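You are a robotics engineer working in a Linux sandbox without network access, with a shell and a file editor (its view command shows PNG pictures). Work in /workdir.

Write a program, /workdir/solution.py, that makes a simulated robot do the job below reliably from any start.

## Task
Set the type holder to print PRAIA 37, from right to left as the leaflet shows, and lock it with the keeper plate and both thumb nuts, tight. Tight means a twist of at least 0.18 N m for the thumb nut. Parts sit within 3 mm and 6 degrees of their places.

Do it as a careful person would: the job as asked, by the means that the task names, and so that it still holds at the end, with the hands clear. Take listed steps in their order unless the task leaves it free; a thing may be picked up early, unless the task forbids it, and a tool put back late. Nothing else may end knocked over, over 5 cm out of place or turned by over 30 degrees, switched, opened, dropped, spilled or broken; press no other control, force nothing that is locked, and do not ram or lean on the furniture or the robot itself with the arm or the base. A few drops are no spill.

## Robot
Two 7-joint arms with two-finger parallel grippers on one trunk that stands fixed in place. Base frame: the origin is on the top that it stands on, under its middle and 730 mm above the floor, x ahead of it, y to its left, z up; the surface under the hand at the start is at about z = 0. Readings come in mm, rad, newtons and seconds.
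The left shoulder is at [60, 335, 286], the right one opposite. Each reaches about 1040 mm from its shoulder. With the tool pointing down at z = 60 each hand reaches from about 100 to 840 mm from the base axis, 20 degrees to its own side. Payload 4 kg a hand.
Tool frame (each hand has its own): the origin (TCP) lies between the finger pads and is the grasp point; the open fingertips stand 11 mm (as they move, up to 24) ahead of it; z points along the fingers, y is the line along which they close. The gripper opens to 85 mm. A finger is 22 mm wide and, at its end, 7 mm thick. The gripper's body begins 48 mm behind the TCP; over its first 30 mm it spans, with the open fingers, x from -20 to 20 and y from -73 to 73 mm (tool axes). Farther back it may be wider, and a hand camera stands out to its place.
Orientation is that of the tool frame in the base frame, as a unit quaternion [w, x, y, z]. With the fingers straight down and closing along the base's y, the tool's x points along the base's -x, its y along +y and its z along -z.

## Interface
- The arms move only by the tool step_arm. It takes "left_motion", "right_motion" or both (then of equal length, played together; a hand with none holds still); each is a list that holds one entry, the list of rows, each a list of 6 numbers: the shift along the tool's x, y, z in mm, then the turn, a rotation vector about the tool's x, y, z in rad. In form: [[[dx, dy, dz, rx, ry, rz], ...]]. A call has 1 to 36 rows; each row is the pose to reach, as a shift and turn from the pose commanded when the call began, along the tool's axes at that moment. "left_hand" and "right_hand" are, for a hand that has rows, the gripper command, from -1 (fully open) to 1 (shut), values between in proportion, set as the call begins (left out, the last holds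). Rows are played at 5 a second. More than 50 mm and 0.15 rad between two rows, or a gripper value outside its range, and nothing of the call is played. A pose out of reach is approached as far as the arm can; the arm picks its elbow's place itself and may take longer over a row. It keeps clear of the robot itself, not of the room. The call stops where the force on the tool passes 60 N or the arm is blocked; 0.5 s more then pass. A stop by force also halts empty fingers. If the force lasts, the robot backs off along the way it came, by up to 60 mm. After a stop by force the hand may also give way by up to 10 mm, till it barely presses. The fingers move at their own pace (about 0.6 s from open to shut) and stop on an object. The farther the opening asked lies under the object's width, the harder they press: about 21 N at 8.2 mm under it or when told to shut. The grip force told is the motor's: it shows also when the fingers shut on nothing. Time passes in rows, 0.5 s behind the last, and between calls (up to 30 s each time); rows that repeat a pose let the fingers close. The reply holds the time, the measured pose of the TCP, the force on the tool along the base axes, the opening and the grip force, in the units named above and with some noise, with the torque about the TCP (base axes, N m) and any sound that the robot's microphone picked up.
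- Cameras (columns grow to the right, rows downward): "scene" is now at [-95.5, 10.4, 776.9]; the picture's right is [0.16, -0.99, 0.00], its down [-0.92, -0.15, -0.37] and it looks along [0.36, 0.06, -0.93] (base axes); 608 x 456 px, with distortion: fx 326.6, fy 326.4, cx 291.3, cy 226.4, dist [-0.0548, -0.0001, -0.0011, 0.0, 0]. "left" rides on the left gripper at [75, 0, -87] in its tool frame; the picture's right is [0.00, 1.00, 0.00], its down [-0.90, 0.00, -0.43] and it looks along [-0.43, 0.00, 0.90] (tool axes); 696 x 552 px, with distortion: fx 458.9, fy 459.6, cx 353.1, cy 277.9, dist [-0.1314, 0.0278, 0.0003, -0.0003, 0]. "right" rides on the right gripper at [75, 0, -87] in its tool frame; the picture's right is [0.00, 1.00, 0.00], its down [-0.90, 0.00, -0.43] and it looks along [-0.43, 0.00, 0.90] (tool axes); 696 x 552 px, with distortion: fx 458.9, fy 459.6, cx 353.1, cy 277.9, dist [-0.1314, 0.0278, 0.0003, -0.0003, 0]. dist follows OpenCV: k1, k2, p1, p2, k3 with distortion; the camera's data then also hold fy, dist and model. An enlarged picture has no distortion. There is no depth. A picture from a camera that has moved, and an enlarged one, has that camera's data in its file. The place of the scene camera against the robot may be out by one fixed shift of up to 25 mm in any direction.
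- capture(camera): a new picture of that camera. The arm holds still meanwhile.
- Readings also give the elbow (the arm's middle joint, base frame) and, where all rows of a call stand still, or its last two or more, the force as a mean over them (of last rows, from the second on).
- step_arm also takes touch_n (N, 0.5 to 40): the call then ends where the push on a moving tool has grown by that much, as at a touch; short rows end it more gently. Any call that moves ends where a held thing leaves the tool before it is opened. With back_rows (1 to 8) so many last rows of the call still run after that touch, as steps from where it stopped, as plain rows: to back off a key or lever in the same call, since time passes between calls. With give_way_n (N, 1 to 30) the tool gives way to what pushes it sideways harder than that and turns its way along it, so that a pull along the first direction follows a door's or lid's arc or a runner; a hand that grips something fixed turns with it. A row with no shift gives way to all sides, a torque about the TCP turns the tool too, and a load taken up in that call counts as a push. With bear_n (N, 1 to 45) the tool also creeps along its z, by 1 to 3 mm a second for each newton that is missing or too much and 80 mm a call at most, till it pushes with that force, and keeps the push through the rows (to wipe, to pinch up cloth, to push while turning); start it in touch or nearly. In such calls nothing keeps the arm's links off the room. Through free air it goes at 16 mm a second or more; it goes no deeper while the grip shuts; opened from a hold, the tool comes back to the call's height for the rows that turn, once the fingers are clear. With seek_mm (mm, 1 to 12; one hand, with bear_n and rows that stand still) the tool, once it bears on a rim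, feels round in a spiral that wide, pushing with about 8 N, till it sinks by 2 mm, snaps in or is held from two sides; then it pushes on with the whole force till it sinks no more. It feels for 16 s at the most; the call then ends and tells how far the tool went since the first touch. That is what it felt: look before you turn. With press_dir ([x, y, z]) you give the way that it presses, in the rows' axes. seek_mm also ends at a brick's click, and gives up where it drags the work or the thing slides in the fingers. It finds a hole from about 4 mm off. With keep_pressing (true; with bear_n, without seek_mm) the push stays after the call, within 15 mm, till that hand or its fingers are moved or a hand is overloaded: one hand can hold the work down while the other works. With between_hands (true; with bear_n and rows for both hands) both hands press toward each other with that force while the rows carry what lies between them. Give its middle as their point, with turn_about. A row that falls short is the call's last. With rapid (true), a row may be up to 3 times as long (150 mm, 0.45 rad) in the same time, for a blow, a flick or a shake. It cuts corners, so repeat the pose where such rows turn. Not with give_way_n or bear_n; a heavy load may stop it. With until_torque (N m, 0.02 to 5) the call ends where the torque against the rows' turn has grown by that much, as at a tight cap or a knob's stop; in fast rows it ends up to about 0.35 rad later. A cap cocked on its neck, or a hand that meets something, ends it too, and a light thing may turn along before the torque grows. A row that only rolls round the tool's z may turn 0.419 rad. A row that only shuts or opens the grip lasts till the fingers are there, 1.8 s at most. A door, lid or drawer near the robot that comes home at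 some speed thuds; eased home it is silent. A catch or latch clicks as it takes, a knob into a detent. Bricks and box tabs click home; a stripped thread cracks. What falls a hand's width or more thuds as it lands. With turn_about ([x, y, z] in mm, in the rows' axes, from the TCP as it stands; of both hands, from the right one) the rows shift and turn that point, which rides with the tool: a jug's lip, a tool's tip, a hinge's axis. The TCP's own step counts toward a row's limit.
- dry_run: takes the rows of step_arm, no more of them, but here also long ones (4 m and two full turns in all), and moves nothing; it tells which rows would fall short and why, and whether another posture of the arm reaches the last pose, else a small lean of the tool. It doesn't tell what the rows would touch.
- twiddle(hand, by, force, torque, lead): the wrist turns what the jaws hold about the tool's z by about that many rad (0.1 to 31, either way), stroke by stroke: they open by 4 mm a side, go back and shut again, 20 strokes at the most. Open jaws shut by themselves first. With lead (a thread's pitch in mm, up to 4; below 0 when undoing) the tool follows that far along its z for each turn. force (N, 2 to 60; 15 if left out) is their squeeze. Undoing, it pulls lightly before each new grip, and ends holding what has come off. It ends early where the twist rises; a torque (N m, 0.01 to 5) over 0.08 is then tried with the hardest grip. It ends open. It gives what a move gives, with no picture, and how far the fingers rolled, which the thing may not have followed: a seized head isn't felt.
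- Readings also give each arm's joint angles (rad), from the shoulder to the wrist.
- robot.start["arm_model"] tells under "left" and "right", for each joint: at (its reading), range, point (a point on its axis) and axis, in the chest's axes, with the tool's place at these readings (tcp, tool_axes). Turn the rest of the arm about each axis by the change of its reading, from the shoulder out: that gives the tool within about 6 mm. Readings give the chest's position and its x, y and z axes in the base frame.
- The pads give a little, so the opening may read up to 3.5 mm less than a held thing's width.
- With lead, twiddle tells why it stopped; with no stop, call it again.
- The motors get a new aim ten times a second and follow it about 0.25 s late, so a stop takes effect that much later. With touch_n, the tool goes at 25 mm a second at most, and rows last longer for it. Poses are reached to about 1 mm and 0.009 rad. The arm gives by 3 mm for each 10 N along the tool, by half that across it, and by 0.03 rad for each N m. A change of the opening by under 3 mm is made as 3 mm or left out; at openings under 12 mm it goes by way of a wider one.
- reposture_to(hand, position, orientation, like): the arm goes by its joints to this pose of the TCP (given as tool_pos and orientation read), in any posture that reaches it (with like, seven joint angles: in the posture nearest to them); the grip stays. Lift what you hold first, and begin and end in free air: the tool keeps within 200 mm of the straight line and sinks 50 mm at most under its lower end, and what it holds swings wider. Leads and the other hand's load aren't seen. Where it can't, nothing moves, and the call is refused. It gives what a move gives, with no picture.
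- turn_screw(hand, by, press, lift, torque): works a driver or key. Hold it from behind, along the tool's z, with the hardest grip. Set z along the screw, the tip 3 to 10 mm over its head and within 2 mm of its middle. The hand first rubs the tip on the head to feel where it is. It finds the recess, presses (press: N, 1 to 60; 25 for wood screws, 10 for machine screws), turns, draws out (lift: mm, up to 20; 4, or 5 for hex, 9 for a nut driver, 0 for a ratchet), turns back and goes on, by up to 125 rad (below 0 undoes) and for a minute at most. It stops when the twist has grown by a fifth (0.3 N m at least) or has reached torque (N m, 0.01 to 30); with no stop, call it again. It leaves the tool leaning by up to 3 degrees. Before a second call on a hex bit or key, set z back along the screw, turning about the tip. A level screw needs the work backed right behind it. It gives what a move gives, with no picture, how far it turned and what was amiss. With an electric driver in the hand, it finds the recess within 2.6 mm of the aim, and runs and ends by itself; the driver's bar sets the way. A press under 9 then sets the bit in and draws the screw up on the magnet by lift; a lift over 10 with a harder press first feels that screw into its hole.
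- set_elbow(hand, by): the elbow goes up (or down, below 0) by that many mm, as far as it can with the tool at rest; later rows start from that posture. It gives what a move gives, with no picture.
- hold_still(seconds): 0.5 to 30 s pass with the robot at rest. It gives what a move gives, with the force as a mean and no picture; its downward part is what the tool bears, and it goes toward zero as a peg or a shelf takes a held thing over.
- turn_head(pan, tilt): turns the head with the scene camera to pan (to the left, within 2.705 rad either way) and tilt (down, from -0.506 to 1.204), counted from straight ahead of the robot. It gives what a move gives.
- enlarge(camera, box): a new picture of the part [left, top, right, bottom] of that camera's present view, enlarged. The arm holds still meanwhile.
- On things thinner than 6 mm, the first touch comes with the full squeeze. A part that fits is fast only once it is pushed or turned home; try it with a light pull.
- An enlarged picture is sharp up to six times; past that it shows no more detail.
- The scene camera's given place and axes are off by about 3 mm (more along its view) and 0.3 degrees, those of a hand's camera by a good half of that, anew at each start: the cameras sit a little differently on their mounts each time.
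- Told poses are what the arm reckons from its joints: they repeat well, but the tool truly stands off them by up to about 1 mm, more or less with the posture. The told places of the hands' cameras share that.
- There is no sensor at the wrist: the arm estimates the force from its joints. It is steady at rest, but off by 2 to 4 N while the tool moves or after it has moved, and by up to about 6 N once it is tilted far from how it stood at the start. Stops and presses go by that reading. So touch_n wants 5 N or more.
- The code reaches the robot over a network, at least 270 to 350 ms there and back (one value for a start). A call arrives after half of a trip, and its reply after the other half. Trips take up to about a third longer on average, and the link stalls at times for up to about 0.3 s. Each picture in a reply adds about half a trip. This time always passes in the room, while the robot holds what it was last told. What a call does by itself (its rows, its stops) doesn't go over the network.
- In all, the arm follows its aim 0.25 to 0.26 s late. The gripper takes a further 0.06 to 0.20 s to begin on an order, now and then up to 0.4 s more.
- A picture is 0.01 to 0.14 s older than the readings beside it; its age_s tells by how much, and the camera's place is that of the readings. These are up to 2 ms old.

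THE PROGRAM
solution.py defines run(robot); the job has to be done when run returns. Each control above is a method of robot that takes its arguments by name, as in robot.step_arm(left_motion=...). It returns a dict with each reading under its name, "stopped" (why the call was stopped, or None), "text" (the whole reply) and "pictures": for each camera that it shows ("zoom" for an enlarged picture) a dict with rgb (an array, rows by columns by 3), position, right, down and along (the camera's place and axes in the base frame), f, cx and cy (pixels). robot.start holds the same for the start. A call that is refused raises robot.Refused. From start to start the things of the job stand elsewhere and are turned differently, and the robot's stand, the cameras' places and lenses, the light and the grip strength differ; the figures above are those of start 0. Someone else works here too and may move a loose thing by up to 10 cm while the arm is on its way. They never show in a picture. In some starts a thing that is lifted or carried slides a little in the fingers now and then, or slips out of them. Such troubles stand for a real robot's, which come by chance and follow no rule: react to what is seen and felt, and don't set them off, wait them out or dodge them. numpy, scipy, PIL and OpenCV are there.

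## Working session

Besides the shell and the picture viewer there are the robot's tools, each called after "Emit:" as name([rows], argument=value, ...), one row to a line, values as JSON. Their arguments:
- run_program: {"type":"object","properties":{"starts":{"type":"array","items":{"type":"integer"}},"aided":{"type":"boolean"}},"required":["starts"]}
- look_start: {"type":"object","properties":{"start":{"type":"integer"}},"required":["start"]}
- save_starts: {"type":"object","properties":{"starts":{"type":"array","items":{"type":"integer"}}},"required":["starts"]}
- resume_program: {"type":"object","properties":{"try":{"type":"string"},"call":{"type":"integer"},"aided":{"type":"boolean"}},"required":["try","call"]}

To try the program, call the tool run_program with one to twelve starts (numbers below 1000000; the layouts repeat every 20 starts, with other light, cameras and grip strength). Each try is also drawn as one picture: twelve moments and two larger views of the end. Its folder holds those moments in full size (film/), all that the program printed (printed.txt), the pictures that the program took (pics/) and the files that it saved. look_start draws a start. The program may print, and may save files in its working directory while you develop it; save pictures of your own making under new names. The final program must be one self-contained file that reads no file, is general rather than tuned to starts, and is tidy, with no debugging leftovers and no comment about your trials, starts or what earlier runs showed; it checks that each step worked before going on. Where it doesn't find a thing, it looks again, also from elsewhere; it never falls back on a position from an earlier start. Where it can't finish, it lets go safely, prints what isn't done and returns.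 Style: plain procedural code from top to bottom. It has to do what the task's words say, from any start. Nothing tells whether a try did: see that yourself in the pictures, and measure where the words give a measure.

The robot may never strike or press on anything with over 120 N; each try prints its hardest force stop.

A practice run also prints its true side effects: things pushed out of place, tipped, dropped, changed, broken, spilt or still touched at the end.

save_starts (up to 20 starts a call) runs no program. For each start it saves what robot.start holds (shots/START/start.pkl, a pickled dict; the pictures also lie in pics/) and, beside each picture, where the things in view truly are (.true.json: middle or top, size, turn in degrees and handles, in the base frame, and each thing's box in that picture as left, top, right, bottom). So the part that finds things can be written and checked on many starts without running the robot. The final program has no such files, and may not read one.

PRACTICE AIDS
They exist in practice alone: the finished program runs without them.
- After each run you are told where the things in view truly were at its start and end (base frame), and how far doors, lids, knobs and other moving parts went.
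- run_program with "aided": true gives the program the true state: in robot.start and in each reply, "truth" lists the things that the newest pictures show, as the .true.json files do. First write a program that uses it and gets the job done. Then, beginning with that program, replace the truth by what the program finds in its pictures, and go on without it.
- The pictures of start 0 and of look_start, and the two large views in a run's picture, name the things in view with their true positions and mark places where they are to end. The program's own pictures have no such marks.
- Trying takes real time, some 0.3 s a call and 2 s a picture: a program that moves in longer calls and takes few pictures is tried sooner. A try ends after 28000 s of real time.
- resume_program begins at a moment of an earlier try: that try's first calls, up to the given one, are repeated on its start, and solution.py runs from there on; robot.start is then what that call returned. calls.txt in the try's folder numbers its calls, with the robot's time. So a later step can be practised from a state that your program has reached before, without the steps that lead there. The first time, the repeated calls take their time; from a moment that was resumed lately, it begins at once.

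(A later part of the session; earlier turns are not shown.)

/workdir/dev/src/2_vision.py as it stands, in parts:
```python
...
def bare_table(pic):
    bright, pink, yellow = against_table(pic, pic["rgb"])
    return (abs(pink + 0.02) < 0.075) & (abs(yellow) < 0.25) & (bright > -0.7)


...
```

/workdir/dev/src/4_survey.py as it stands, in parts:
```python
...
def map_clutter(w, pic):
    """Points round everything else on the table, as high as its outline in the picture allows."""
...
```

Emit:
run_program(starts=[22,28,9,10,11,12])

```text
start 22: the program ran to its end; ended at 817 s after 258 calls; force stops 0; side effects: none; picture: runs/016_start22/film.png
truly, at the start (base frame, mm): type holder middle [323.0, -2.0, 23.0], turned 5.0 degrees; letter p slug middle [299.0, 171.0, 12.0], turned 94.0 degrees; letter r slug middle [321.0, -136.0, 12.0], turned 106.0 degrees; letter a slug middle [207.0, 128.0, 12.0], turned 91.0 degrees; letter i slug middle [248.0, -220.0, 12.0], turned 165.0 degrees; letter a slug middle [262.0, 135.0, 12.0], turned 85.0 degrees; figure three slug middle [359.0, 244.0, 12.0], turned 73.0 degrees; figure seven slug middle [385.0, -167.0, 12.0], turned 149.0 degrees; keeper plate middle [126.0, -166.0, 4.0], turned 93.0 degrees; thumb nut middle [304.0, -190.0, 8.0], turned -5.0 degrees; thumb nut middle [438.0, -288.0, 8.0], turned -83.0 degrees; heel tip middle [310.0, -467.0, 135.0], turned -90.0 degrees; heel lift middle [310.0, -468.0, 126.0], turned -90.0 degrees; heel trim middle [310.0, -468.0, 118.0], turned -90.0 degrees; heel leaflet middle [579.0, -298.0, 133.0], turned -90.0 degrees; cracked heel block middle [310.0, -468.0, 101.0], turned -90.0 degrees
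truly, at the end (base frame, mm): type holder middle [323.0, -3.0, 23.0], turned 5.0 degrees; letter p slug middle [380.0, -43.0, 26.0], turned 5.0 degrees; letter r slug middle [365.0, -44.0, 26.0], turned 5.0 degrees; letter a slug middle [317.0, -48.0, 26.0], turned 5.0 degrees; letter i slug middle [332.0, -47.0, 26.0], turned -175.0 degrees; letter a slug middle [347.0, -46.0, 26.0], turned 5.0 degrees; figure three slug middle [290.0, -51.0, 26.0], turned 5.0 degrees; figure seven slug middle [275.0, -52.0, 26.0], turned 5.0 degrees; keeper plate middle [327.0, -47.0, 26.0], turned -175.0 degrees; thumb nut middle [411.0, -40.0, 38.0], turned -19.0 degrees; thumb nut middle [244.0, -55.0, 38.0], turned -82.0 degrees; lasted sandal middle [310.0, -558.0, 74.0], turned -90.0 degrees; heel tip middle [310.0, -467.0, 135.0], turned -90.0 degrees; heel lift middle [310.0, -467.0, 126.0], turned -90.0 degrees; heel trim middle [310.0, -467.0, 118.0], turned -90.0 degrees; cracked heel block middle [310.0, -468.0, 101.0], turned -90.0 degrees
set 10 picks 10 lost 0 touch 3

start 28: the program ran to its end; ended at 1023 s after 416 calls; force stops 1, the hardest at 101 N; side effects: wj lasted tipped; wj heel old tipped; wj heel trim tipped; wj heel lift tipped; wj lasted was pushed out of place; heel leaflet was pushed out of place; picture: runs/016_start28/film.png
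truly, at the start (base frame, mm): type holder middle [343.0, -55.0, 23.0], turned 91.0 degrees; letter p slug middle [177.0, 129.0, 12.0], turned -149.0 degrees; letter r slug middle [451.0, -162.0, 12.0], turned 168.0 degrees; letter a slug middle [142.0, -126.0, 12.0], turned -134.0 degrees; letter i slug middle [364.0, -321.0, 12.0], turned -156.0 degrees; letter a slug middle [249.0, 110.0, 12.0], turned -49.0 degrees; figure three slug middle [132.0, -73.0, 12.0], turned -34.0 degrees; figure seven slug middle [191.0, -315.0, 12.0], turned 174.0 degrees; keeper plate middle [209.0, -89.0, 4.0], turned -88.0 degrees; thumb nut middle [339.0, -217.0, 8.0], turned -68.0 degrees; thumb nut middle [417.0, -232.0, 8.0], turned -9.0 degrees; heel tip middle [310.0, -467.0, 135.0], turned -90.0 degrees; heel lift middle [310.0, -468.0, 126.0], turned -90.0 degrees; heel trim middle [310.0, -468.0, 118.0], turned -90.0 degrees; cracked heel block middle [310.0, -468.0, 101.0], turned -90.0 degrees; lasted sandal middle [310.0, -558.0, 74.0], turned -90.0 degrees
truly, at the end (base frame, mm): type holder middle [343.0, -55.0, 23.0], turned 91.0 degrees; letter p slug middle [388.0, -1.0, 26.0], turned 91.0 degrees; letter r slug middle [388.0, -17.0, 26.0], turned 91.0 degrees; letter a slug middle [388.0, -65.0, 26.0], turned 91.0 degrees; letter i slug middle [389.0, -49.0, 26.0], turned -89.0 degrees; letter a slug middle [388.0, -34.0, 26.0], turned 91.0 degrees; figure three slug middle [389.0, -91.0, 26.0], turned 91.0 degrees; figure seven slug middle [389.0, -107.0, 26.0], turned 91.0 degrees; keeper plate middle [389.0, -54.0, 26.0], turned -89.0 degrees; thumb nut middle [387.0, 30.0, 38.0], turned -72.0 degrees; thumb nut middle [389.0, -138.0, 38.0], turned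 -32.0 degrees; heeling cradle middle [310.0, -555.0, 48.0], turned -90.0 degrees; new heel block middle [269.0, -378.0, 13.0], turned -78.0 degrees; cracked heel block middle [358.0, -370.0, 30.0], turned -17.0 degrees
set 10 picks 19 lost 0 touch 4

start 9: the program ran to its end; ended at 791 s after 270 calls; force stops 0; side effects: none; picture: runs/016_start9/film.png
truly, at the start (base frame, mm): type holder middle [427.0, 110.0, 23.0], turned -93.0 degrees; letter p slug middle [466.0, 268.0, 12.0], turned 71.0 degrees; letter r slug middle [284.0, -76.0, 12.0], turned -108.0 degrees; letter a slug middle [177.0, 233.0, 12.0], turned -141.0 degrees; letter i slug middle [267.0, -18.0, 12.0], turned -44.0 degrees; letter a slug middle [301.0, 252.0, 12.0], turned 48.0 degrees; figure three slug middle [225.0, 401.0, 12.0], turned -128.0 degrees; figure seven slug middle [408.0, -84.0, 12.0], turned -161.0 degrees; keeper plate middle [225.0, 76.0, 4.0], turned -15.0 degrees; thumb nut middle [410.0, -35.0, 8.0], turned 176.0 degrees; thumb nut middle [455.0, -135.0, 8.0], turned 116.0 degrees; foil die leaflet middle [629.0, 295.0, 133.0], turned -90.0 degrees; heel tip middle [360.0, -317.0, 135.0], turned -90.0 degrees; figure four slug middle [400.0, 265.0, 12.0], turned -90.0 degrees; heel leaflet middle [629.0, -148.0, 133.0], turned -90.0 degrees; heel lift middle [360.0, -317.0, 126.0], turned -90.0 degrees
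truly, at the end (base frame, mm): type holder middle [427.0, 110.0, 23.0], turned -93.0 degrees; letter p slug middle [379.0, 59.0, 26.0], turned -93.0 degrees; letter r slug middle [380.0, 75.0, 26.0], turned -93.0 degrees; letter a slug middle [381.0, 92.0, 26.0], turned -93.0 degrees; letter i slug middle [382.0, 107.0, 26.0], turned -93.0 degrees; letter a slug middle [382.0, 123.0, 26.0], turned -93.0 degrees; figure three slug middle [384.0, 150.0, 26.0], turned -93.0 degrees; figure seven slug middle [385.0, 165.0, 26.0], turned -93.0 degrees; keeper plate middle [382.0, 113.0, 26.0], turned 87.0 degrees; thumb nut middle [386.0, 196.0, 38.0], turned 179.0 degrees; thumb nut middle [378.0, 28.0, 38.0], turned 146.0 degrees; scrap tray middle [320.0, -645.0, 15.0], turned -90.0 degrees; lasted sandal middle [360.0, -408.0, 74.0], turned -90.0 degrees; heeling cradle middle [360.0, -405.0, 48.0], turned -90.0 degrees; heel tip middle [360.0, -317.0, 135.0], turned -90.0 degrees; heel lift middle [360.0, -317.0, 126.0], turned -90.0 degrees
set 10 picks 11 lost 0 touch 2

start 10: the program ran to its end; ended at 774 s after 252 calls; force stops 0; side effects: none; picture: runs/016_start10/film.png
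truly, at the start (base frame, mm): type holder middle [429.0, 60.0, 23.0], turned -93.0 degrees; letter p slug middle [466.0, 228.0, 12.0], turned -36.0 degrees; letter r slug middle [425.0, -250.0, 12.0], turned -77.0 degrees; letter a slug middle [313.0, 140.0, 12.0], turned 21.0 degrees; letter i slug middle [271.0, -169.0, 12.0], turned 65.0 degrees; letter a slug middle [306.0, -28.0, 12.0], turned -139.0 degrees; figure three slug middle [309.0, 286.0, 12.0], turned -78.0 degrees; figure seven slug middle [313.0, -79.0, 12.0], turned -148.0 degrees; keeper plate middle [211.0, 80.0, 4.0], turned -113.0 degrees; thumb nut middle [391.0, -89.0, 8.0], turned 165.0 degrees; thumb nut middle [454.0, -131.0, 8.0], turned -7.0 degrees; heel tip middle [360.0, -368.0, 135.0], turned -90.0 degrees; heel lift middle [360.0, -368.0, 126.0], turned -90.0 degrees; heel trim middle [360.0, -368.0, 118.0], turned -90.0 degrees; cracked heel block middle [360.0, -368.0, 101.0], turned -90.0 degrees; figure four slug middle [400.0, 215.0, 12.0], turned -90.0 degrees
truly, at the end (base frame, mm): type holder middle [429.0, 60.0, 23.0], turned -94.0 degrees; letter p slug middle [381.0, 10.0, 26.0], turned -94.0 degrees; letter r slug middle [382.0, 26.0, 26.0], turned -94.0 degrees; letter a slug middle [382.0, 43.0, 26.0], turned -94.0 degrees; letter i slug middle [384.0, 58.0, 26.0], turned 86.0 degrees; letter a slug middle [385.0, 73.0, 26.0], turned -94.0 degrees; figure three slug middle [386.0, 100.0, 26.0], turned -94.0 degrees; figure seven slug middle [387.0, 116.0, 26.0], turned -94.0 degrees; keeper plate middle [384.0, 63.0, 26.0], turned -94.0 degrees; thumb nut middle [389.0, 147.0, 38.0], turned 178.0 degrees; thumb nut middle [378.0, -21.0, 38.0], turned -3.0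 degrees; scrap tray middle [320.0, -695.0, 15.0], turned -90.0 degrees; lasted sandal middle [360.0, -458.0, 74.0], turned -90.0 degrees; heel tip middle [360.0, -368.0, 135.0], turned -90.0 degrees; heeling cradle middle [360.0, -455.0, 48.0], turned -90.0 degrees; heel lift middle [360.0, -368.0, 126.0], turned -90.0 degrees
set 10 picks 10 lost 0 touch 2

start 11: the program ran to its end; ended at 878 s after 365 calls; force stops 0; side effects: wj lasted tipped; wj heel old tipped; wj heel trim tipped; wj heel lift tipped; wj heel tip tipped; wj lasted was pushed out of place; picture: runs/016_start11/film.png
truly, at the start (base frame, mm): type holder middle [371.0, 11.0, 23.0], turned -91.0 degrees; letter p slug middle [215.0, 167.0, 12.0], turned 149.0 degrees; letter r slug middle [365.0, -271.0, 12.0], turned 36.0 degrees; letter a slug middle [210.0, -142.0, 12.0], turned -58.0 degrees; letter i slug middle [132.0, 41.0, 12.0], turned -161.0 degrees; letter a slug middle [323.0, 269.0, 12.0], turned -56.0 degrees; figure three slug middle [88.0, 136.0, 12.0], turned -109.0 degrees; figure seven slug middle [139.0, -16.0, 12.0], turned 81.0 degrees; keeper plate middle [229.0, 16.0, 4.0], turned -94.0 degrees; thumb nut middle [356.0, -135.0, 8.0], turned 25.0 degrees; thumb nut middle [425.0, -138.0, 8.0], turned -145.0 degrees; foil die leaflet middle [573.0, 195.0, 133.0], turned -90.0 degrees; heel leaflet middle [579.0, -248.0, 133.0], turned -90.0 degrees; figure four slug middle [350.0, 165.0, 12.0], turned -90.0 degrees; heel tip middle [310.0, -417.0, 135.0], turned -90.0 degrees; heel lift middle [310.0, -417.0, 126.0], turned -90.0 degrees
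truly, at the end (base frame, mm): type holder middle [371.0, 11.0, 23.0], turned -91.0 degrees; letter p slug middle [325.0, -41.0, 26.0], turned -91.0 degrees; letter r slug middle [355.0, -269.0, 8.0], turned 165.0 degrees; letter a slug middle [210.0, -142.0, 12.0], turned -58.0 degrees; letter i slug middle [132.0, 41.0, 12.0], turned -161.0 degrees; letter a slug middle [323.0, 269.0, 12.0], turned -56.0 degrees; figure three slug middle [88.0, 136.0, 12.0], turned -109.0 degrees; figure seven slug middle [139.0, -16.0, 12.0], turned 81.0 degrees; keeper plate middle [229.0, 16.0, 4.0], turned -94.0 degrees; thumb nut middle [356.0, -135.0, 8.0], turned 25.0 degrees; thumb nut middle [425.0, -138.0, 8.0], turned -145.0 degrees; scrap tray middle [270.0, -745.0, 15.0], turned -90.0 degrees; heeling cradle middle [310.0, -505.0, 48.0], turned -90.0 degrees; new heel block middle [253.0, -321.0, 13.0], turned -75.0 degrees
Not done. Still to be set: R, A, I, A, 3, 7, plate, nut, nut
set 1 picks 5 lost 1 touch 2

start 12: the program ran to its end; ended at 826 s after 284 calls; force stops 0; side effects: none; picture: runs/016_start12/film.png
truly, at the start (base frame, mm): type holder middle [412.0, 13.0, 23.0], turned -97.0 degrees; letter p slug middle [143.0, 88.0, 12.0], turned 135.0 degrees; letter r slug middle [184.0, -92.0, 12.0], turned -86.0 degrees; letter a slug middle [245.0, 175.0, 12.0], turned -15.0 degrees; letter i slug middle [277.0, -164.0, 12.0], turned 102.0 degrees; letter a slug middle [307.0, 244.0, 12.0], turned 94.0 degrees; figure three slug middle [421.0, 214.0, 12.0], turned 1.0 degrees; figure seven slug middle [488.0, -280.0, 12.0], turned -65.0 degrees; keeper plate middle [260.0, -21.0, 4.0], turned -103.0 degrees; thumb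 nut middle [435.0, -213.0, 8.0], turned 172.0 degrees; thumb nut middle [294.0, -255.0, 8.0], turned -53.0 degrees; heel tip middle [360.0, -418.0, 135.0], turned -90.0 degrees; heel lift middle [360.0, -418.0, 126.0], turned -90.0 degrees; heel trim middle [360.0, -418.0, 118.0], turned -90.0 degrees; cracked heel block middle [360.0, -418.0, 101.0], turned -90.0 degrees; letter l slug middle [340.0, -195.0, 12.0], turned -90.0 degrees
truly, at the end (base frame, mm): type holder middle [412.0, 13.0, 23.0], turned -97.0 degrees; letter p slug middle [361.0, -35.0, 26.0], turned -97.0 degrees; letter r slug middle [362.0, -20.0, 26.0], turned -97.0 degrees; letter a slug middle [364.0, -2.0, 26.0], turned -97.0 degrees; letter i slug middle [366.0, 13.0, 26.0], turned 83.0 degrees; letter a slug middle [368.0, 28.0, 26.0], turned -97.0 degrees; figure three slug middle [371.0, 55.0, 26.0], turned -97.0 degrees; figure seven slug middle [373.0, 70.0, 26.0], turned -97.0 degrees; keeper plate middle [367.0, 18.0, 26.0], turned -97.0 degrees; thumb nut middle [357.0, -66.0, 38.0], turned 173.0 degrees; thumb nut middle [376.0, 101.0, 38.0], turned -44.0 degrees; scrap tray middle [320.0, -745.0, 15.0], turned -90.0 degrees; lasted sandal middle [367.0, -507.0, 75.0], turned -89.0 degrees; heel tip middle [372.0, -417.0, 135.0], turned -89.0 degrees; heel lift middle [371.0, -417.0, 126.0], turned -89.0 degrees; heel trim middle [370.0, -417.0, 118.0], turned -89.0 degrees
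set 10 picks 11 lost 0 touch 2
```

```bash
cd /workdir/runs; for s in 28 11 12; do echo == $s; grep -n "^pick\|STOP\|LOST\|put down\|outline" 016_start$s/log.txt | grep -v "twist at" | cut -c1-210 | head -42; grep -c "dry run" 016_start$s/log.txt; done
```

```text
== 28
26:pick P right cost 0.66 width 20.0 flaw 0.40 direct False polar [1.24, 517.12, 36.86, -1.2, -0.09, 0.15] to [1.16, 642.1, 36.86, -0.6, -0.15, 0.08]
33:put down at [288.00 208.00 0.00 | 0.0 0.0 -119.03]
50:pick P left cost 0.82 width 20.0 flaw 0.00 direct True polar [-0.49, 258.59, 35.33, -2.06, 0.0, 0.0] to [-0.79, 465.8, 49.33, 0.27, 0.0, 0.0]
77:pick R left cost 4.21 width 20.0 flaw 0.00 direct True polar [-0.9, 631.67, 35.33, -1.17, 0.0, 0.0] to [-0.82, 480.17, 49.33, 0.24, 0.0, 0.0]
101:pick A left cost 1.23 width 20.0 flaw 0.00 direct True polar [-0.86, 286.01, 35.33, 2.64, 0.0, 0.0] to [-0.84, 492.54, 49.33, 0.22, 0.0, 0.0]
126:pick I right cost 1.35 width 20.0 flaw 0.00 direct True polar [0.02, 297.27, 35.33, -0.1, 0.0, 0.0] to [0.7, 428.08, 49.33, 0.38, 0.0, 0.0]
127:      > t205.6 r n13 [0.32] at [333.9, -415.8, 125.1] err [-5.1, -84.5, 41.8] F [1.1, -0.1, 0.2] o 38.0 g 0.0 j7 0.431 STOP the force on the tool passed its limit at 101 N (the reading
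140:pick I right cost 1.02 width 12.0 flaw 0.21 direct False polar [0.23, 286.34, 31.16, 1.28, -0.16, -0.07] to [1.29, 513.05, 31.16, 0.22, -0.16, -0.07]
144:      > t230.9 r n9 [8] at [355.0, -312.6, 69.8] err [-7.8, 0.9, 38.2] F [-0.4, 1.8, 5.2] o 22.4 g 0.0 j7 1.185 STOP the force on the tool changed by as much as was asked; the c
159:pick I left cost 0.61 width 12.0 flaw 0.21 direct False polar [-1.13, 650.62, 31.16, -0.64, -0.15, -0.09] to [-1.17, 278.85, 31.16, -2.25, 0.09, -0.15]
166:put down at [216.00 104.00 0.00 | 0.0 0.0 -57.05]
169:      > t280.8 l n7 [7] at [213.6, 101.7, 31.4] err [0.2, -0.6, 1.9] F [-0.6, 2.0, 0.9] o 12.0 g 39.6 j7 -1.23 STOP the force on the tool changed by as much as was asked; the c
174:pick I left cost 0.35 width 20.0 flaw 0.00 direct True polar [-0.97, 280.91, 35.33, -0.47, 0.0, 0.0] to [-0.87, 505.8, 49.33, 0.19, 0.0, 0.0]
198:pick A left cost 0.65 width 18.0 flaw 0.21 direct False polar [-1.33, 510.64, 31.03, -1.05, 0.12, 0.12] to [-0.98, 310.43, 31.03, -0.71, 0.12, 0.12]
205:put down at [192.00 112.00 0.00 | 0.0 0.0 -134.40]
208:      > t336.7 l n7 [7] at [194.0, 109.6, 31.8] err [-0.0, -0.1, 1.7] F [-0.2, -1.2, 1.4] o 18.1 g 39.4 j7 -0.038 STOP the force on the tool changed by as much as was asked; the c
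213:pick A left cost 1.16 width 20.0 flaw 0.00 direct True polar [-1.01, 254.05, 35.33, -2.31, 0.0, 0.0] to [-0.88, 515.57, 49.33, 0.18, 0.0, 0.0]
236:pick 3 right cost 1.72 width 20.0 flaw 0.00 direct True polar [1.3, 267.77, 35.33, -2.39, 0.0, 0.0] to [0.63, 405.94, 49.33, 0.45, 0.0, 0.0]
261:pick 7 left cost 2.25 width 20.0 flaw 0.00 direct True polar [-1.36, 659.07, 35.33, -1.75, 0.0, 0.0] to [-0.93, 550.35, 49.33, 0.13, 0.0, 0.0]
273:pick 7 left cost 4.97 width 20.0 flaw 0.00 direct True polar [-1.36, 659.03, 35.33, -1.75, 0.0, 0.0] to [-0.93, 550.39, 49.33, 0.13, 0.0, 0.0]
285:pick 7 left cost 7.95 width 20.0 flaw 0.00 direct True polar [-1.36, 659.08, 35.33, -1.75, 0.0, 0.0] to [-0.93, 550.41, 49.33, 0.13, 0.0, 0.0]
298:pick 7 left cost 0.88 width 14.2 flaw 0.22 direct False polar [-1.31, 551.62, 30.29, -0.12, -0.35, 0.04] to [-1.31, 491.47, 30.29, -0.12, -0.35, 0.04]
305:put down at [176.00 -256.00 0.00 | 0.0 0.0 173.52]
313:pick 7 left cost 1.33 width 20.0 flaw 0.00 direct True polar [-1.37, 598.97, 35.33, -1.75, 0.0, 0.0] to [-0.93, 550.4, 49.33, 0.13, 0.0, 0.0]
335:pick plate left cost 0.16 width 42.0 flaw 0.00 direct True polar [-1.22, 443.72, 23.86, -0.18, 0.0, 0.0] to [-0.86, 505.23, 45.86, 0.2, 0.0, 0.0]
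357:pick nut left cost 0.49 width 26.8 flaw 0.00 direct True polar [-1.1, 613.77, 34.53, -0.41, 0.0, 0.0] to [-0.74, 443.96, 64.53, -0.31, 0.0, 0.0]
372:      > t605.7 l n11 [7] at [387.5, 30.1, 71.0] err [0.0, 0.1, 0.3] F [0.1, -0.5, 2.1] o 26.4 g 39.4 j7 0.316 STOP the force on the tool changed by as much as was asked; the c
385:pick nut left cost 0.39 width 26.8 flaw 0.00 direct True polar [-1.01, 665.31, 34.53, -0.09, 0.0, 0.0] to [-0.96, 571.96, 64.53, 0.1, 0.0, 0.0]
4
== 11
25:pick P right cost 0.74 width 20.0 flaw 0.00 direct True polar [1.27, 520.6, 35.33, -2.31, 0.0, 0.0] to [0.83, 392.04, 49.33, 0.23, 0.0, 0.0]
43:pick P right cost 1.16 width 20.0 flaw 0.00 direct True polar [1.17, 573.46, 35.33, -2.28, 0.0, 0.0] to [0.83, 391.8, 49.33, 0.22, 0.0, 0.0]
76:pick R left cost 0.96 width 20.0 flaw 0.00 direct True polar [-1.11, 674.09, 35.33, -2.23, 0.0, 0.0] to [-0.92, 440.15, 49.33, 0.17, 0.0, 0.0]
82:      > t138.5 l n4 [] at [361.5, -273.2, 65.3] err [0.1, 0.1, -0.2] F [-1.0, -0.8, 0.4] o 0.0 g 19.5 j7 -1.623 STOP the held thing left the tool; the commanded pose is now the 
83:put down at [363.86 -271.00 0.00 | 0.0 0.0 35.82]
85:LOST
103:   outline R quality 0.82 middle [ 351.6 -277.     8.1] tilt 90 z [-0.9   0.44  0.01] x [-0.01 -0.   -1.  ] low -0.3
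105:pick R right cost 0.78 width 25.6 flaw 0.15 direct False polar [0.18, 299.43, 26.2, 0.43, -0.0, 0.01] to [0.24, 330.27, 26.37, 0.37, -0.0, 0.0]
108:      > t203.7 r n8 [8] at [352.6, -276.2, 47.6] err [0.8, 0.7, 21.4] F [0.1, -0.5, 7.9] o 83.6 g 5.2 j7 0.415 STOP the force on the tool changed by as much as was asked; the c
109:      > t205.1 r n5 [] at [351.2, -276.8, 80.1] err [-0.9, -0.8, -12.3] F [-0.2, 0.4, -1.0] o 35.7 g 0.3 j7 0.494 STOP the held thing left the tool; the commanded pose is now the 
127:   outline R quality 0.54 middle [ 354.6 -268.1    8.3] tilt 90 z [-0.96  0.27  0.  ] x [-0.01 -0.03  1.  ] low -0.3
131:   outline R quality 0.55 middle [ 354.6 -268.2    8. ] tilt 90 z [-0.97  0.26  0.  ] x [ 0. -0.  1.] low -0.3
135:   outline R quality 0.54 middle [ 354.7 -268.1    8.4] tilt 90 z [-0.97  0.25 -0.  ] x [ 0.01  0.01 -1.  ] low -0.0
142:   outline R quality 0.51 middle [ 354.4 -267.6    8.5] tilt 90 z [-0.97  0.26 -0.  ] x [-0.02 -0.05  1.  ] low -0.4
145:   outline R quality 0.63 middle [ 289.7 -193.7   12.9] tilt 3 z [-0.    0.06  1.  ] x [-0.03  1.   -0.06] low -0.4
163:   outline R quality 0.53 middle [ 354.8 -268.     8.5] tilt 90 z [-0.96  0.27 -0.  ] x [-0. -0.  1.] low 0.2
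167:   outline R quality 0.54 middle [ 354.8 -268.4    8. ] tilt 90 z [-0.96  0.27 -0.  ] x [0.   0.01 1.  ] low -0.3
177:   outline R quality 0.49 middle [ 354.8 -268.1    8.7] tilt 92 z [-0.97  0.25 -0.03] x [ 0.02 -0.01 -1.  ] low 0.1
180:   outline R quality 0.79 middle [ 355.  -268.1    8. ] tilt 91 z [-0.97  0.26 -0.01] x [-0.01  0.    1.  ] low -0.4
182:pick R left cost 6.07 width 26.0 flaw 1.14 direct False polar [-1.18, 627.86, 27.71, -1.42, -0.05, -0.18] to [-1.02, 612.18, 28.03, -0.73, -0.12, -0.12]
185:      > t478.2 l n8 [8] at [351.2, -272.8, 59.9] err [-0.3, -5.7, 32.2] F [-0.4, -0.9, 6.5] o 40.9 g 0.6 j7 -0.592 STOP the force on the tool changed by as much as was asked; the c
209:   outline R quality 0.52 middle [ 354.8 -268.4    8.4] tilt 91 z [-0.97  0.24 -0.02] x [-0.02  0.    1.  ] low -0.2
214:   outline R quality 0.53 middle [ 355.1 -268.1    8.6] tilt 91 z [-0.97  0.25 -0.03] x [-0.03 -0.02  1.  ] low -0.3
221:   outline R quality 0.52 middle [ 354.6 -268.1    8.1] tilt 89 z [-0.97  0.26  0.02] x [ 0.01 -0.02  1.  ] low -0.5
224:   outline R quality 0.63 middle [ 355.1 -268.2    8.1] tilt 92 z [-0.97  0.25 -0.03] x [-0.03 -0.01  1.  ] low -0.7
247:   outline R quality 0.53 middle [ 354.9 -268.6    8.3] tilt 91 z [-0.97  0.25 -0.01] x [ 0.01 -0.02 -1.  ] low -0.3
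255:   outline R quality 0.53 middle [ 354.8 -268.3    8.5] tilt 90 z [-0.97  0.25 -0.  ] x [-0.  0.  1.] low 0.1
262:   outline R quality 0.50 middle [ 354.5 -267.9    8.5] tilt 89 z [-0.97  0.25  0.01] x [-0.01  0.02 -1.  ] low -0.1
285:   outline R quality 0.53 middle [ 354.7 -268.5    8.2] tilt 89 z [-0.97  0.26  0.01] x [-0.01  0.   -1.  ] low -0.3
290:   outline R quality 0.54 middle [ 354.8 -268.1    8.9] tilt 91 z [-0.97  0.25 -0.01] x [ 0.01  0.   -1.  ] low 0.4
297:   outline R quality 0.47 middle [ 354.5 -268.3    8.3] tilt 90 z [-0.97  0.26  0.  ] x [0.01 0.02 1.  ] low -0.3
0
== 12
36:pick P left cost 0.63 width 20.0 flaw 0.40 direct False polar [-1.16, 309.33, 36.86, -0.87, 0.12, 0.12] to [-1.05, 296.93, 36.86, -1.28, 0.05, 0.17]
59:pick P right cost 1.32 width 20.0 flaw 0.00 direct True polar [1.22, 403.4, 35.33, -2.44, 0.0, 0.0] to [0.78, 420.71, 49.33, 0.18, 0.0, 0.0]
83:pick R right cost 0.46 width 20.0 flaw 0.00 direct True polar [1.1, 271.4, 35.33, 0.04, 0.0, 0.0] to [0.81, 436.55, 49.33, 0.15, 0.0, 0.0]
107:pick A right cost 2.20 width 20.0 flaw 0.00 direct True polar [1.23, 536.42, 35.33, 1.15, 0.0, 0.0] to [0.83, 449.71, 49.33, 0.13, 0.0, 0.0]
131:pick I right cost 0.34 width 20.0 flaw 0.00 direct True polar [0.67, 275.78, 35.33, 0.6, 0.0, 0.0] to [0.85, 464.39, 49.33, 0.11, 0.0, 0.0]
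156:pick A left cost 1.67 width 20.0 flaw 0.00 direct True polar [-0.35, 262.68, 35.33, -2.5, 0.0, 0.0] to [-0.77, 429.44, 49.33, 0.41, 0.0, 0.0]
178:pick 3 left cost 0.23 width 20.0 flaw 0.00 direct True polar [-0.31, 378.73, 35.33, -0.82, 0.0, 0.0] to [-0.72, 415.18, 49.33, 0.46, 0.0, 0.0]
203:pick 7 right cost 0.53 width 20.0 flaw 0.00 direct True polar [0.13, 428.95, 35.33, 1.37, 0.0, 0.0] to [0.91, 511.78, 49.33, 0.04, 0.0, 0.0]
225:pick plate right cost 0.03 width 42.0 flaw 0.00 direct True polar [1.0, 368.97, 23.86, -0.16, 0.0, 0.0] to [0.85, 463.28, 45.86, 0.11, 0.0, 0.0]
247:pick nut right cost 0.24 width 26.8 flaw 0.00 direct True polar [0.3, 392.79, 34.53, 0.33, 0.0, 0.0] to [0.73, 397.69, 64.53, 0.23, 0.0, 0.0]
262:      > t386.0 r n11 [7] at [357.0, -65.8, 70.6] err [0.4, -0.1, 0.4] F [1.0, 2.5, 0.6] o 26.8 g 28.4 j7 0.155 STOP the force on the tool changed by as much as was asked; the c
276:pick nut left cost 0.98 width 26.8 flaw 0.00 direct True polar [-1.19, 630.96, 34.53, -0.14, 0.0, 0.0] to [-0.63, 389.72, 64.53, -0.07, 0.0, 0.0]
291:      > t611.1 l n11 [7] at [376.6, 100.5, 80.5] err [0.5, -0.0, 9.2] F [2.0, 0.8, 2.1] o 26.4 g 28.8 j7 0.243 STOP the force on the tool changed by as much as was asked; the c
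2
```

View /workdir/runs/016_start28/film.png

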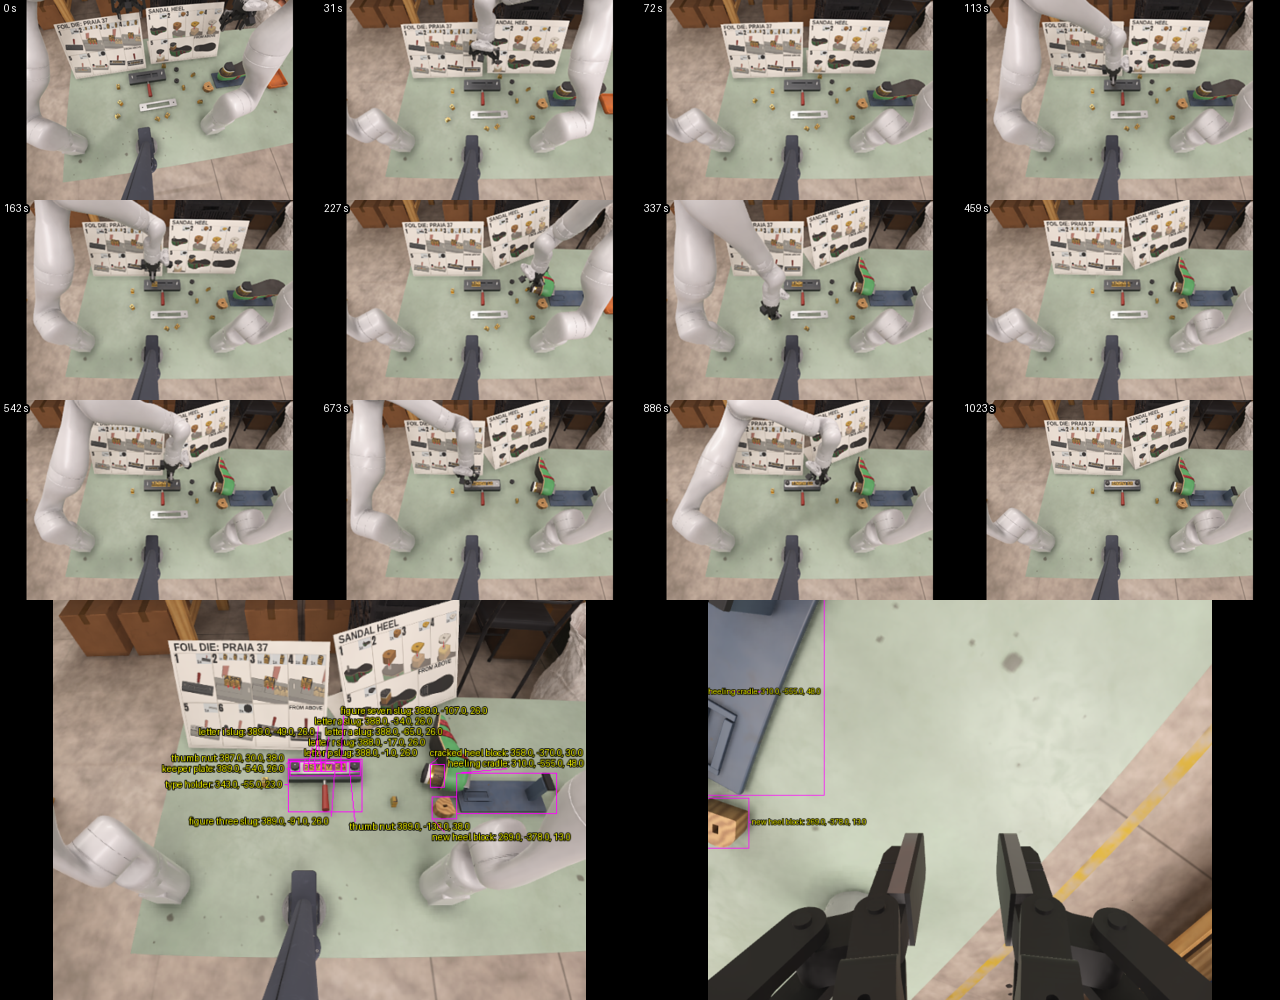

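```bash
cd /workdir/runs; ls 016_start28 | head -30 | tr '\n' ' '; ls 016_start28/pics | head -5; cat > /workdir/dev/t15.py <<'EOF'
exec(open('/workdir/dev/vt.py').read())
import zlib,sys,os
ims=[]
for d in sys.argv[1:]:
    f=sorted(glob.glob(f'/workdir/runs/{d}/ck_*.pkl'),key=lambda f:float(f.split('ck_')[1][:-4]))[1]
    w=pickle.loads(zlib.decompress(open(f,'rb').read())); pic=w['head_view']; pic['rgb']=pic['rgb'].astype(np.float32)
    if 'new' in os.environ.get('M',''): map_clutter(w,pic)
    im=pic['rgb'][:,:,::-1].astype(np.uint8).copy(); t=bare_table(pic); im[t]=(im[t]*0.5+[120,0,0]).astype(np.uint8)
    m=np.zeros((456,700,3),np.uint8); P=w['clutter']
    for p in w['table']: cv2.circle(m,(int(300-p[1]/2),int(420-p[0]/2)),0,(0,90,0),-1)
    for p in P[np.argsort(P[:,2])]: cv2.circle(m,(int(300-p[1]/2),int(420-p[0]/2)),2,cv2.applyColorMap(np.uint8([[min(p[2]*1.5,255)]]),cv2.COLORMAP_JET)[0,0].tolist(),-1)
    ims.append(np.hstack([im,m]))
cv2.imwrite('/workdir/dev/a.png',np.vstack(ims))
EOF
python3 /workdir/dev/t15.py 016_start28 016_start11 016_start12
```

```text
calls.txt ck_0.0.pkl ck_120.8.pkl ck_162.0.pkl ck_195.5.pkl ck_205.6.pkl ck_232.7.pkl ck_285.3.pkl ck_313.9.pkl ck_341.0.pkl ck_369.7.pkl ck_40.4.pkl ck_409.0.pkl ck_424.3.pkl ck_452.0.pkl ck_478.1.pkl ck_524.3.pkl ck_553.9.pkl ck_582.6.pkl ck_65.2.pkl ck_801.6.pkl ck_89.6.pkl film film.png log.txt map_11.png map_208.png map_238.png map_431.png map_459.png 000_left.json
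000_left.png
000_right.json
000_right.png
000_scene.json
```

View /workdir/dev/a.png

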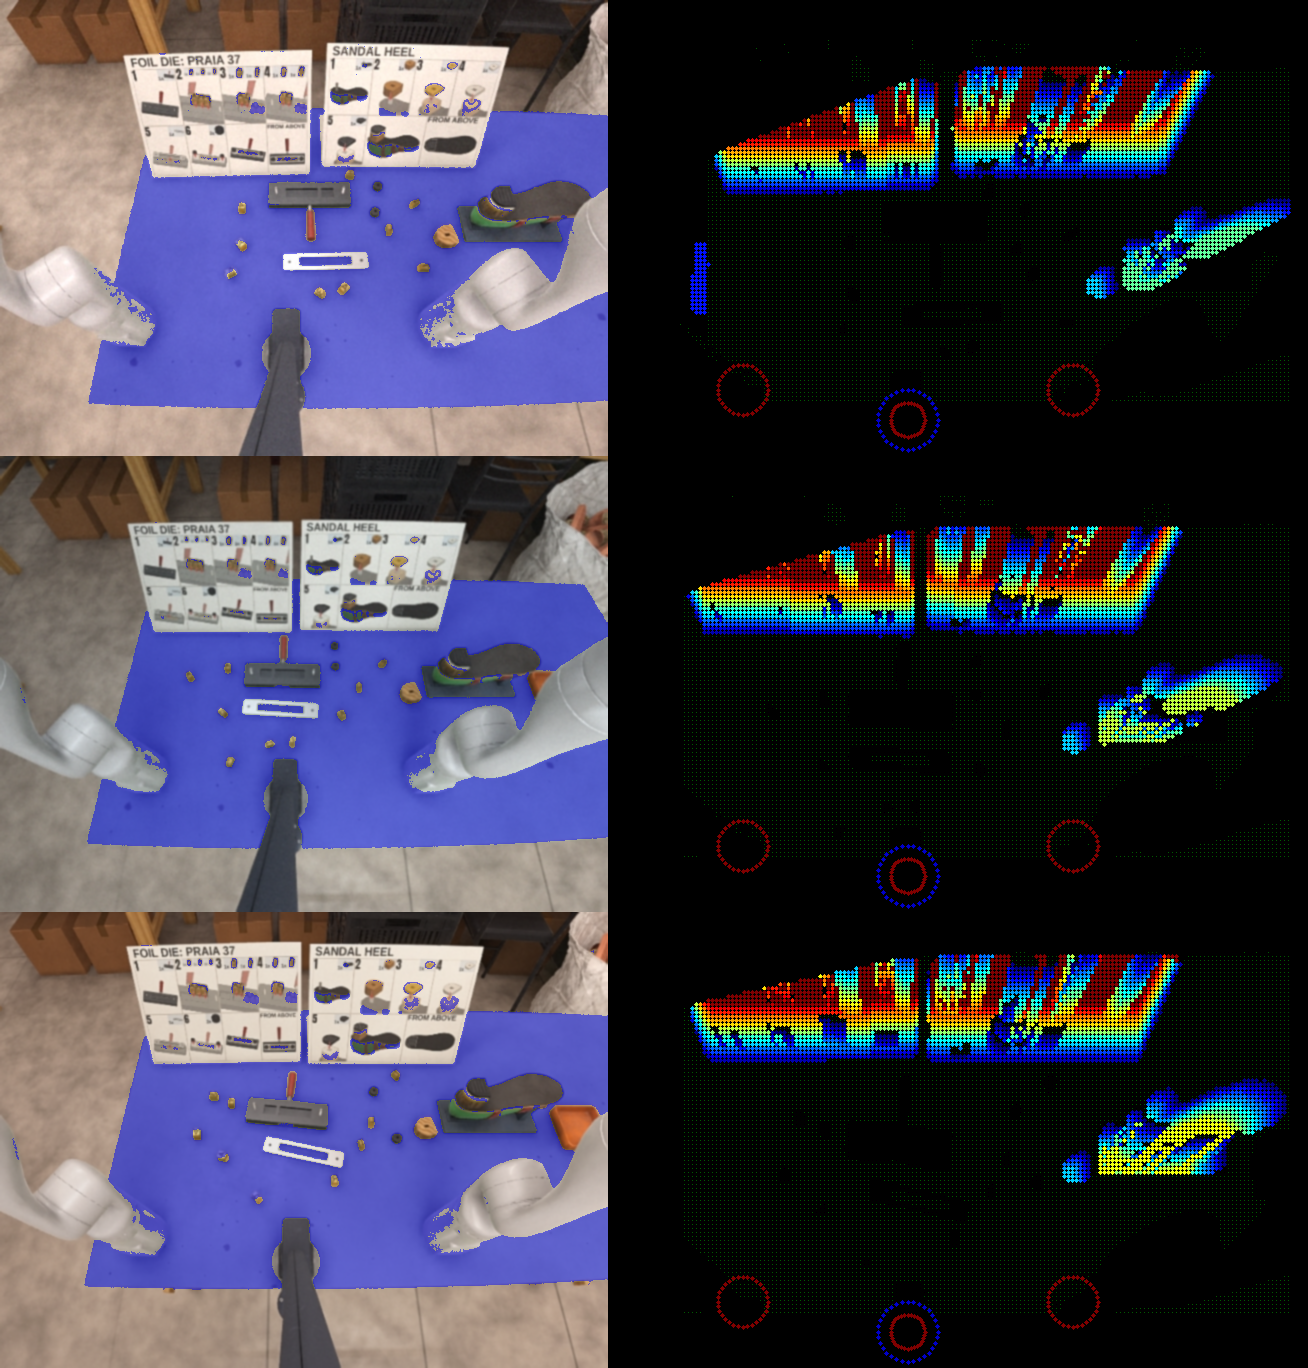

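```bash
cd /workdir/runs; sed -n 261,274p 016_start28/log.txt | cut -c1-200; echo; sed -n 313,319p 016_start28/log.txt | cut -c1-200; echo; sed -n '25,43p;76,110p' 016_start11/log.txt | grep -v spot | cut -c1-200
```

```text
pick 7 left cost 2.25 width 20.0 flaw 0.00 direct True polar [-1.36, 659.07, 35.33, -1.75, 0.0, 0.0] to [-0.93, 550.35, 49.33, 0.13, 0.0, 0.0]
      > t420.5 l n19 [0.32] at [556.3, 151.6, 212.9] err [-0.9, -1.2, -0.4] F [1.1, -0.6, 0.9] o 29.3 g 0.1 j7 -0.454 
      > t424.3 l n18 [0.32] at [182.2, -309.8, 213.5] err [6.6, 2.9, 130.2] F [0.3, 0.2, 0.9] o 29.3 g 0.0 j7 -1.178 
== checkpoint 424.3
      > t431.7 l n32 [] at [83.7, 639.2, 262.1] err [1.8, -0.0, 2.1] F [-0.1, -0.3, 0.6] o 29.3 g 0.0 j7 0.572 
   measure holder: holder score 0.69 share 0.90 [388.07 -53.87 0.16 | 0.1 -0.0 90.68] from guess [1.13 -0.57 0.16 | 0.1 -0.0 0.68]
   measure plate: plate score 0.93 share 1.00 [210.44 -87.42 -0.17 | -0.0 0.0 -88.65] from guess [-69.56 -87.42 -0.17 | -0.0 0.0 -88.65]
   spot [ 414. -230.] nut score 0.95 share 0.91 [416.10 -231.94 -0.55 | 0.0 0.1 -9.20]
   spot [ 338. -216.] nut score 0.93 share 0.89 [339.13 -216.55 -0.29 | 0.0 0.0 3.70]
   spot [ 192. -312.] 7 score 0.97 share 0.88 [190.18 -314.39 0.61 | -0.1 -0.1 173.44]
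   spot [348. 116.] 4 score 0.92 share 0.87 [350.06 114.98 0.38 | 0.0 -0.0 -89.86]
   spot [ 288. -244.] L score 0.95 share 0.90 [288.83 -244.64 0.72 | -0.1 0.1 -90.22]
pick 7 left cost 4.97 width 20.0 flaw 0.00 direct True polar [-1.36, 659.03, 35.33, -1.75, 0.0, 0.0] to [-0.93, 550.39, 49.33, 0.13, 0.0, 0.0]
      > t447.5 l n19 [0.32] at [556.8, 153.1, 216.1] err [0.4, 1.4, 2.8] F [0.0, -0.8, 0.7] o 29.3 g 0.1 j7 -0.435 

pick 7 left cost 1.33 width 20.0 flaw 0.00 direct True polar [-1.37, 598.97, 35.33, -1.75, 0.0, 0.0] to [-0.93, 550.4, 49.33, 0.13, 0.0, 0.0]
      > t530.6 l n22 [0.32] at [160.9, -254.4, 83.1] err [-0.4, -0.1, -0.2] F [0.7, -1.4, 1.1] o 29.6 g 0.0 j7 -1.072 
   measure 7: 7 score 0.87 share 1.00 [175.92 -256.35 0.22 | -0.0 -0.1 172.82] from guess [0.04 0.36 0.22 | -0.0 -0.1 -0.70]
      > t533.3 l n5 [0.32] at [181.7, -256.6, 57.6] err [0.6, 0.4, -0.1] F [-0.3, -0.7, 2.1] o 29.6 g 0.1 j7 -1.028 
      > t535.5 l n7 [8] at [180.7, -256.7, 35.6] err [-0.4, 0.3, 0.1] F [0.4, -0.1, 0.9] o 29.6 g 0.0 j7 -1.023 
      > t536.9 l n2 [1.0] at [181.0, -256.7, 36.1] err [0.1, 0.2, 0.5] F [0.1, -1.1, -0.1] o 19.9 g 39.8 j7 -1.021 
      > t538.4 l n4 [] at [181.0, -256.8, 66.0] err [0.1, 0.1, 0.4] F [0.3, -1.3, -0.2] o 19.9 g 39.9 j7 -1.031 

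pick P right cost 0.74 width 20.0 flaw 0.00 direct True polar [1.27, 520.6, 35.33, -2.31, 0.0, 0.0] to [0.83, 392.04, 49.33, 0.23, 0.0, 0.0]
      > t48.0 r n7 [0.32] at [198.2, 178.1, 82.6] err [0.2, 0.8, -0.7] F [0.6, 0.0, 0.0] o 28.3 g 0.0 j7 -1.918 
   measure P: L score 0.55 share 0.00 [221.25 175.55 -0.01 | -0.0 -0.0 83.76] from guess [-0.81 -10.53 -0.01 | -0.0 -0.0 -65.16]
== checkpoint 48.0
      > t55.7 r n28 [] at [82.1, -639.2, 258.3] err [0.2, 0.0, -1.7] F [0.7, -0.9, -0.1] o 28.3 g 0.1 j7 0.539 
   measure holder: holder score 0.83 share 0.99 [325.74 12.09 0.03 | -0.2 0.0 -91.23] from guess [2.62 0.10 0.03 | -0.2 0.0 1.77]
   measure plate: plate score 0.94 share 1.00 [230.50 17.61 0.08 | -0.0 -0.0 86.33] from guess [-49.50 17.61 0.08 | -0.0 -0.0 86.33]
pick P right cost 1.16 width 20.0 flaw 0.00 direct True polar [1.17, 573.46, 35.33, -2.28, 0.0, 0.0] to [0.83, 391.8, 49.33, 0.22, 0.0, 0.0]
pick R left cost 0.96 width 20.0 flaw 0.00 direct True polar [-1.11, 674.09, 35.33, -2.23, 0.0, 0.0] to [-0.92, 440.15, 49.33, 0.17, 0.0, 0.0]
      > t130.0 l n9 [0.32] at [343.6, -284.6, 82.7] err [-0.8, 0.5, -0.6] F [-1.6, -0.5, 2.8] o 28.7 g 0.0 j7 -1.649 
   measure R: R score 0.93 share 0.96 [364.77 -271.14 0.10 | 0.1 -0.0 35.97] from guess [0.66 -0.65 0.10 | 0.1 -0.0 0.15]
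      > t133.0 l n5 [0.32] at [360.8, -273.2, 57.2] err [-0.7, 0.3, -0.4] F [-0.1, 0.2, 1.8] o 28.7 g 0.0 j7 -1.618 
      > t135.2 l n7 [8] at [361.3, -273.0, 35.5] err [-0.2, 0.5, 0.1] F [-0.2, 1.3, 2.4] o 28.7 g 0.1 j7 -1.614 
      > t136.7 l n2 [1.0] at [361.3, -273.1, 35.4] err [-0.1, 0.2, -0.1] F [-0.5, 1.1, 1.5] o 19.9 g 23.9 j7 -1.618 
      > t138.5 l n4 [] at [361.5, -273.2, 65.3] err [0.1, 0.1, -0.2] F [-1.0, -0.8, 0.4] o 0.0 g 19.5 j7 -1.623 STOP the held thing left the tool; the commanded pose is now the 
put down at [363.86 -271.00 0.00 | 0.0 0.0 35.82]
      > t140.1 l n4 [] at [361.3, -272.7, 94.7] err [-0.2, 0.5, -0.6] F [-0.9, 0.4, 0.7] o 0.0 g 19.3 j7 -1.628 
LOST
== checkpoint 140.1
      > t151.6 l n35 [] at [80.8, 638.7, 259.5] err [-1.1, -0.5, -0.5] F [0.1, 0.6, 2.7] o 0.0 g 19.4 j7 0.997 
   measure holder: holder score 0.81 share 0.93 [325.84 12.13 -0.15 | -0.2 -0.0 -91.24] from guess [2.58 0.20 -0.15 | -0.2 -0.0 1.76]
   measure plate: plate score 0.93 share 1.00 [230.50 17.61 0.07 | -0.0 -0.0 86.35] from guess [-49.50 17.61 0.07 | -0.0 -0.0 86.35]
      > t167.5 l n20 [-1.0] at [577.4, 321.0, 254.9] err [0.7, -0.6, -0.1] F [1.0, 0.6, 3.4] o 85.0 g 0.1 j7 1.868 
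      > t172.2 l n19 [-1.0] at [356.5, -266.0, 123.3] err [1.3, 1.0, -1.7] F [0.7, -0.4, 1.9] o 85.0 g 0.1 j7 2.47 
      > t176.7 l n16 [-1.0] at [364.2, -279.9, 124.6] err [-0.1, 0.6, -0.4] F [0.1, -0.3, 1.8] o 85.0 g 0.0 j7 0.672 
      > t181.3 l n16 [-1.0] at [374.5, -267.5, 124.9] err [0.4, 0.0, -0.1] F [-1.1, 1.1, 0.5] o 85.0 g 0.1 j7 -1.117 
   outline R quality 0.82 middle [ 351.6 -277.     8.1] tilt 90 z [-0.9   0.44  0.01] x [-0.01 -0.   -1.  ] low -0.3
      > t195.0 l n33 [] at [80.7, 638.7, 259.8] err [-1.2, -0.5, -0.2] F [2.8, 0.8, 2.3] o 85.0 g 0.1 j7 0.681 
pick R right cost 0.78 width 25.6 flaw 0.15 direct False polar [0.18, 299.43, 26.2, 0.43, -0.0, 0.01] to [0.24, 330.27, 26.37, 0.37, -0.0, 0.0]
      > t200.2 r n18 [0.19] at [351.6, -276.5, 82.0] err [-0.2, 0.4, 0.8] F [-0.1, -1.5, 3.3] o 35.3 g 1.3 j7 0.503 
      > t202.0 r n5 [0.19] at [352.6, -274.4, 62.3] err [0.8, 2.5, 14.3] F [-2.3, 3.1, 35.8] o 59.5 g 14.8 j7 0.457 
      > t203.7 r n8 [8] at [352.6, -276.2, 47.6] err [0.8, 0.7, 21.4] F [0.1, -0.5, 7.9] o 83.6 g 5.2 j7 0.415 STOP the force on the tool changed by as much as was asked; the c
      > t205.1 r n5 [] at [351.2, -276.8, 80.1] err [-0.9, -0.8, -12.3] F [-0.2, 0.4, -1.0] o 35.7 g 0.3 j7 0.494 STOP the held thing left the tool; the commanded pose is now the 
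== checkpoint 205.1
```

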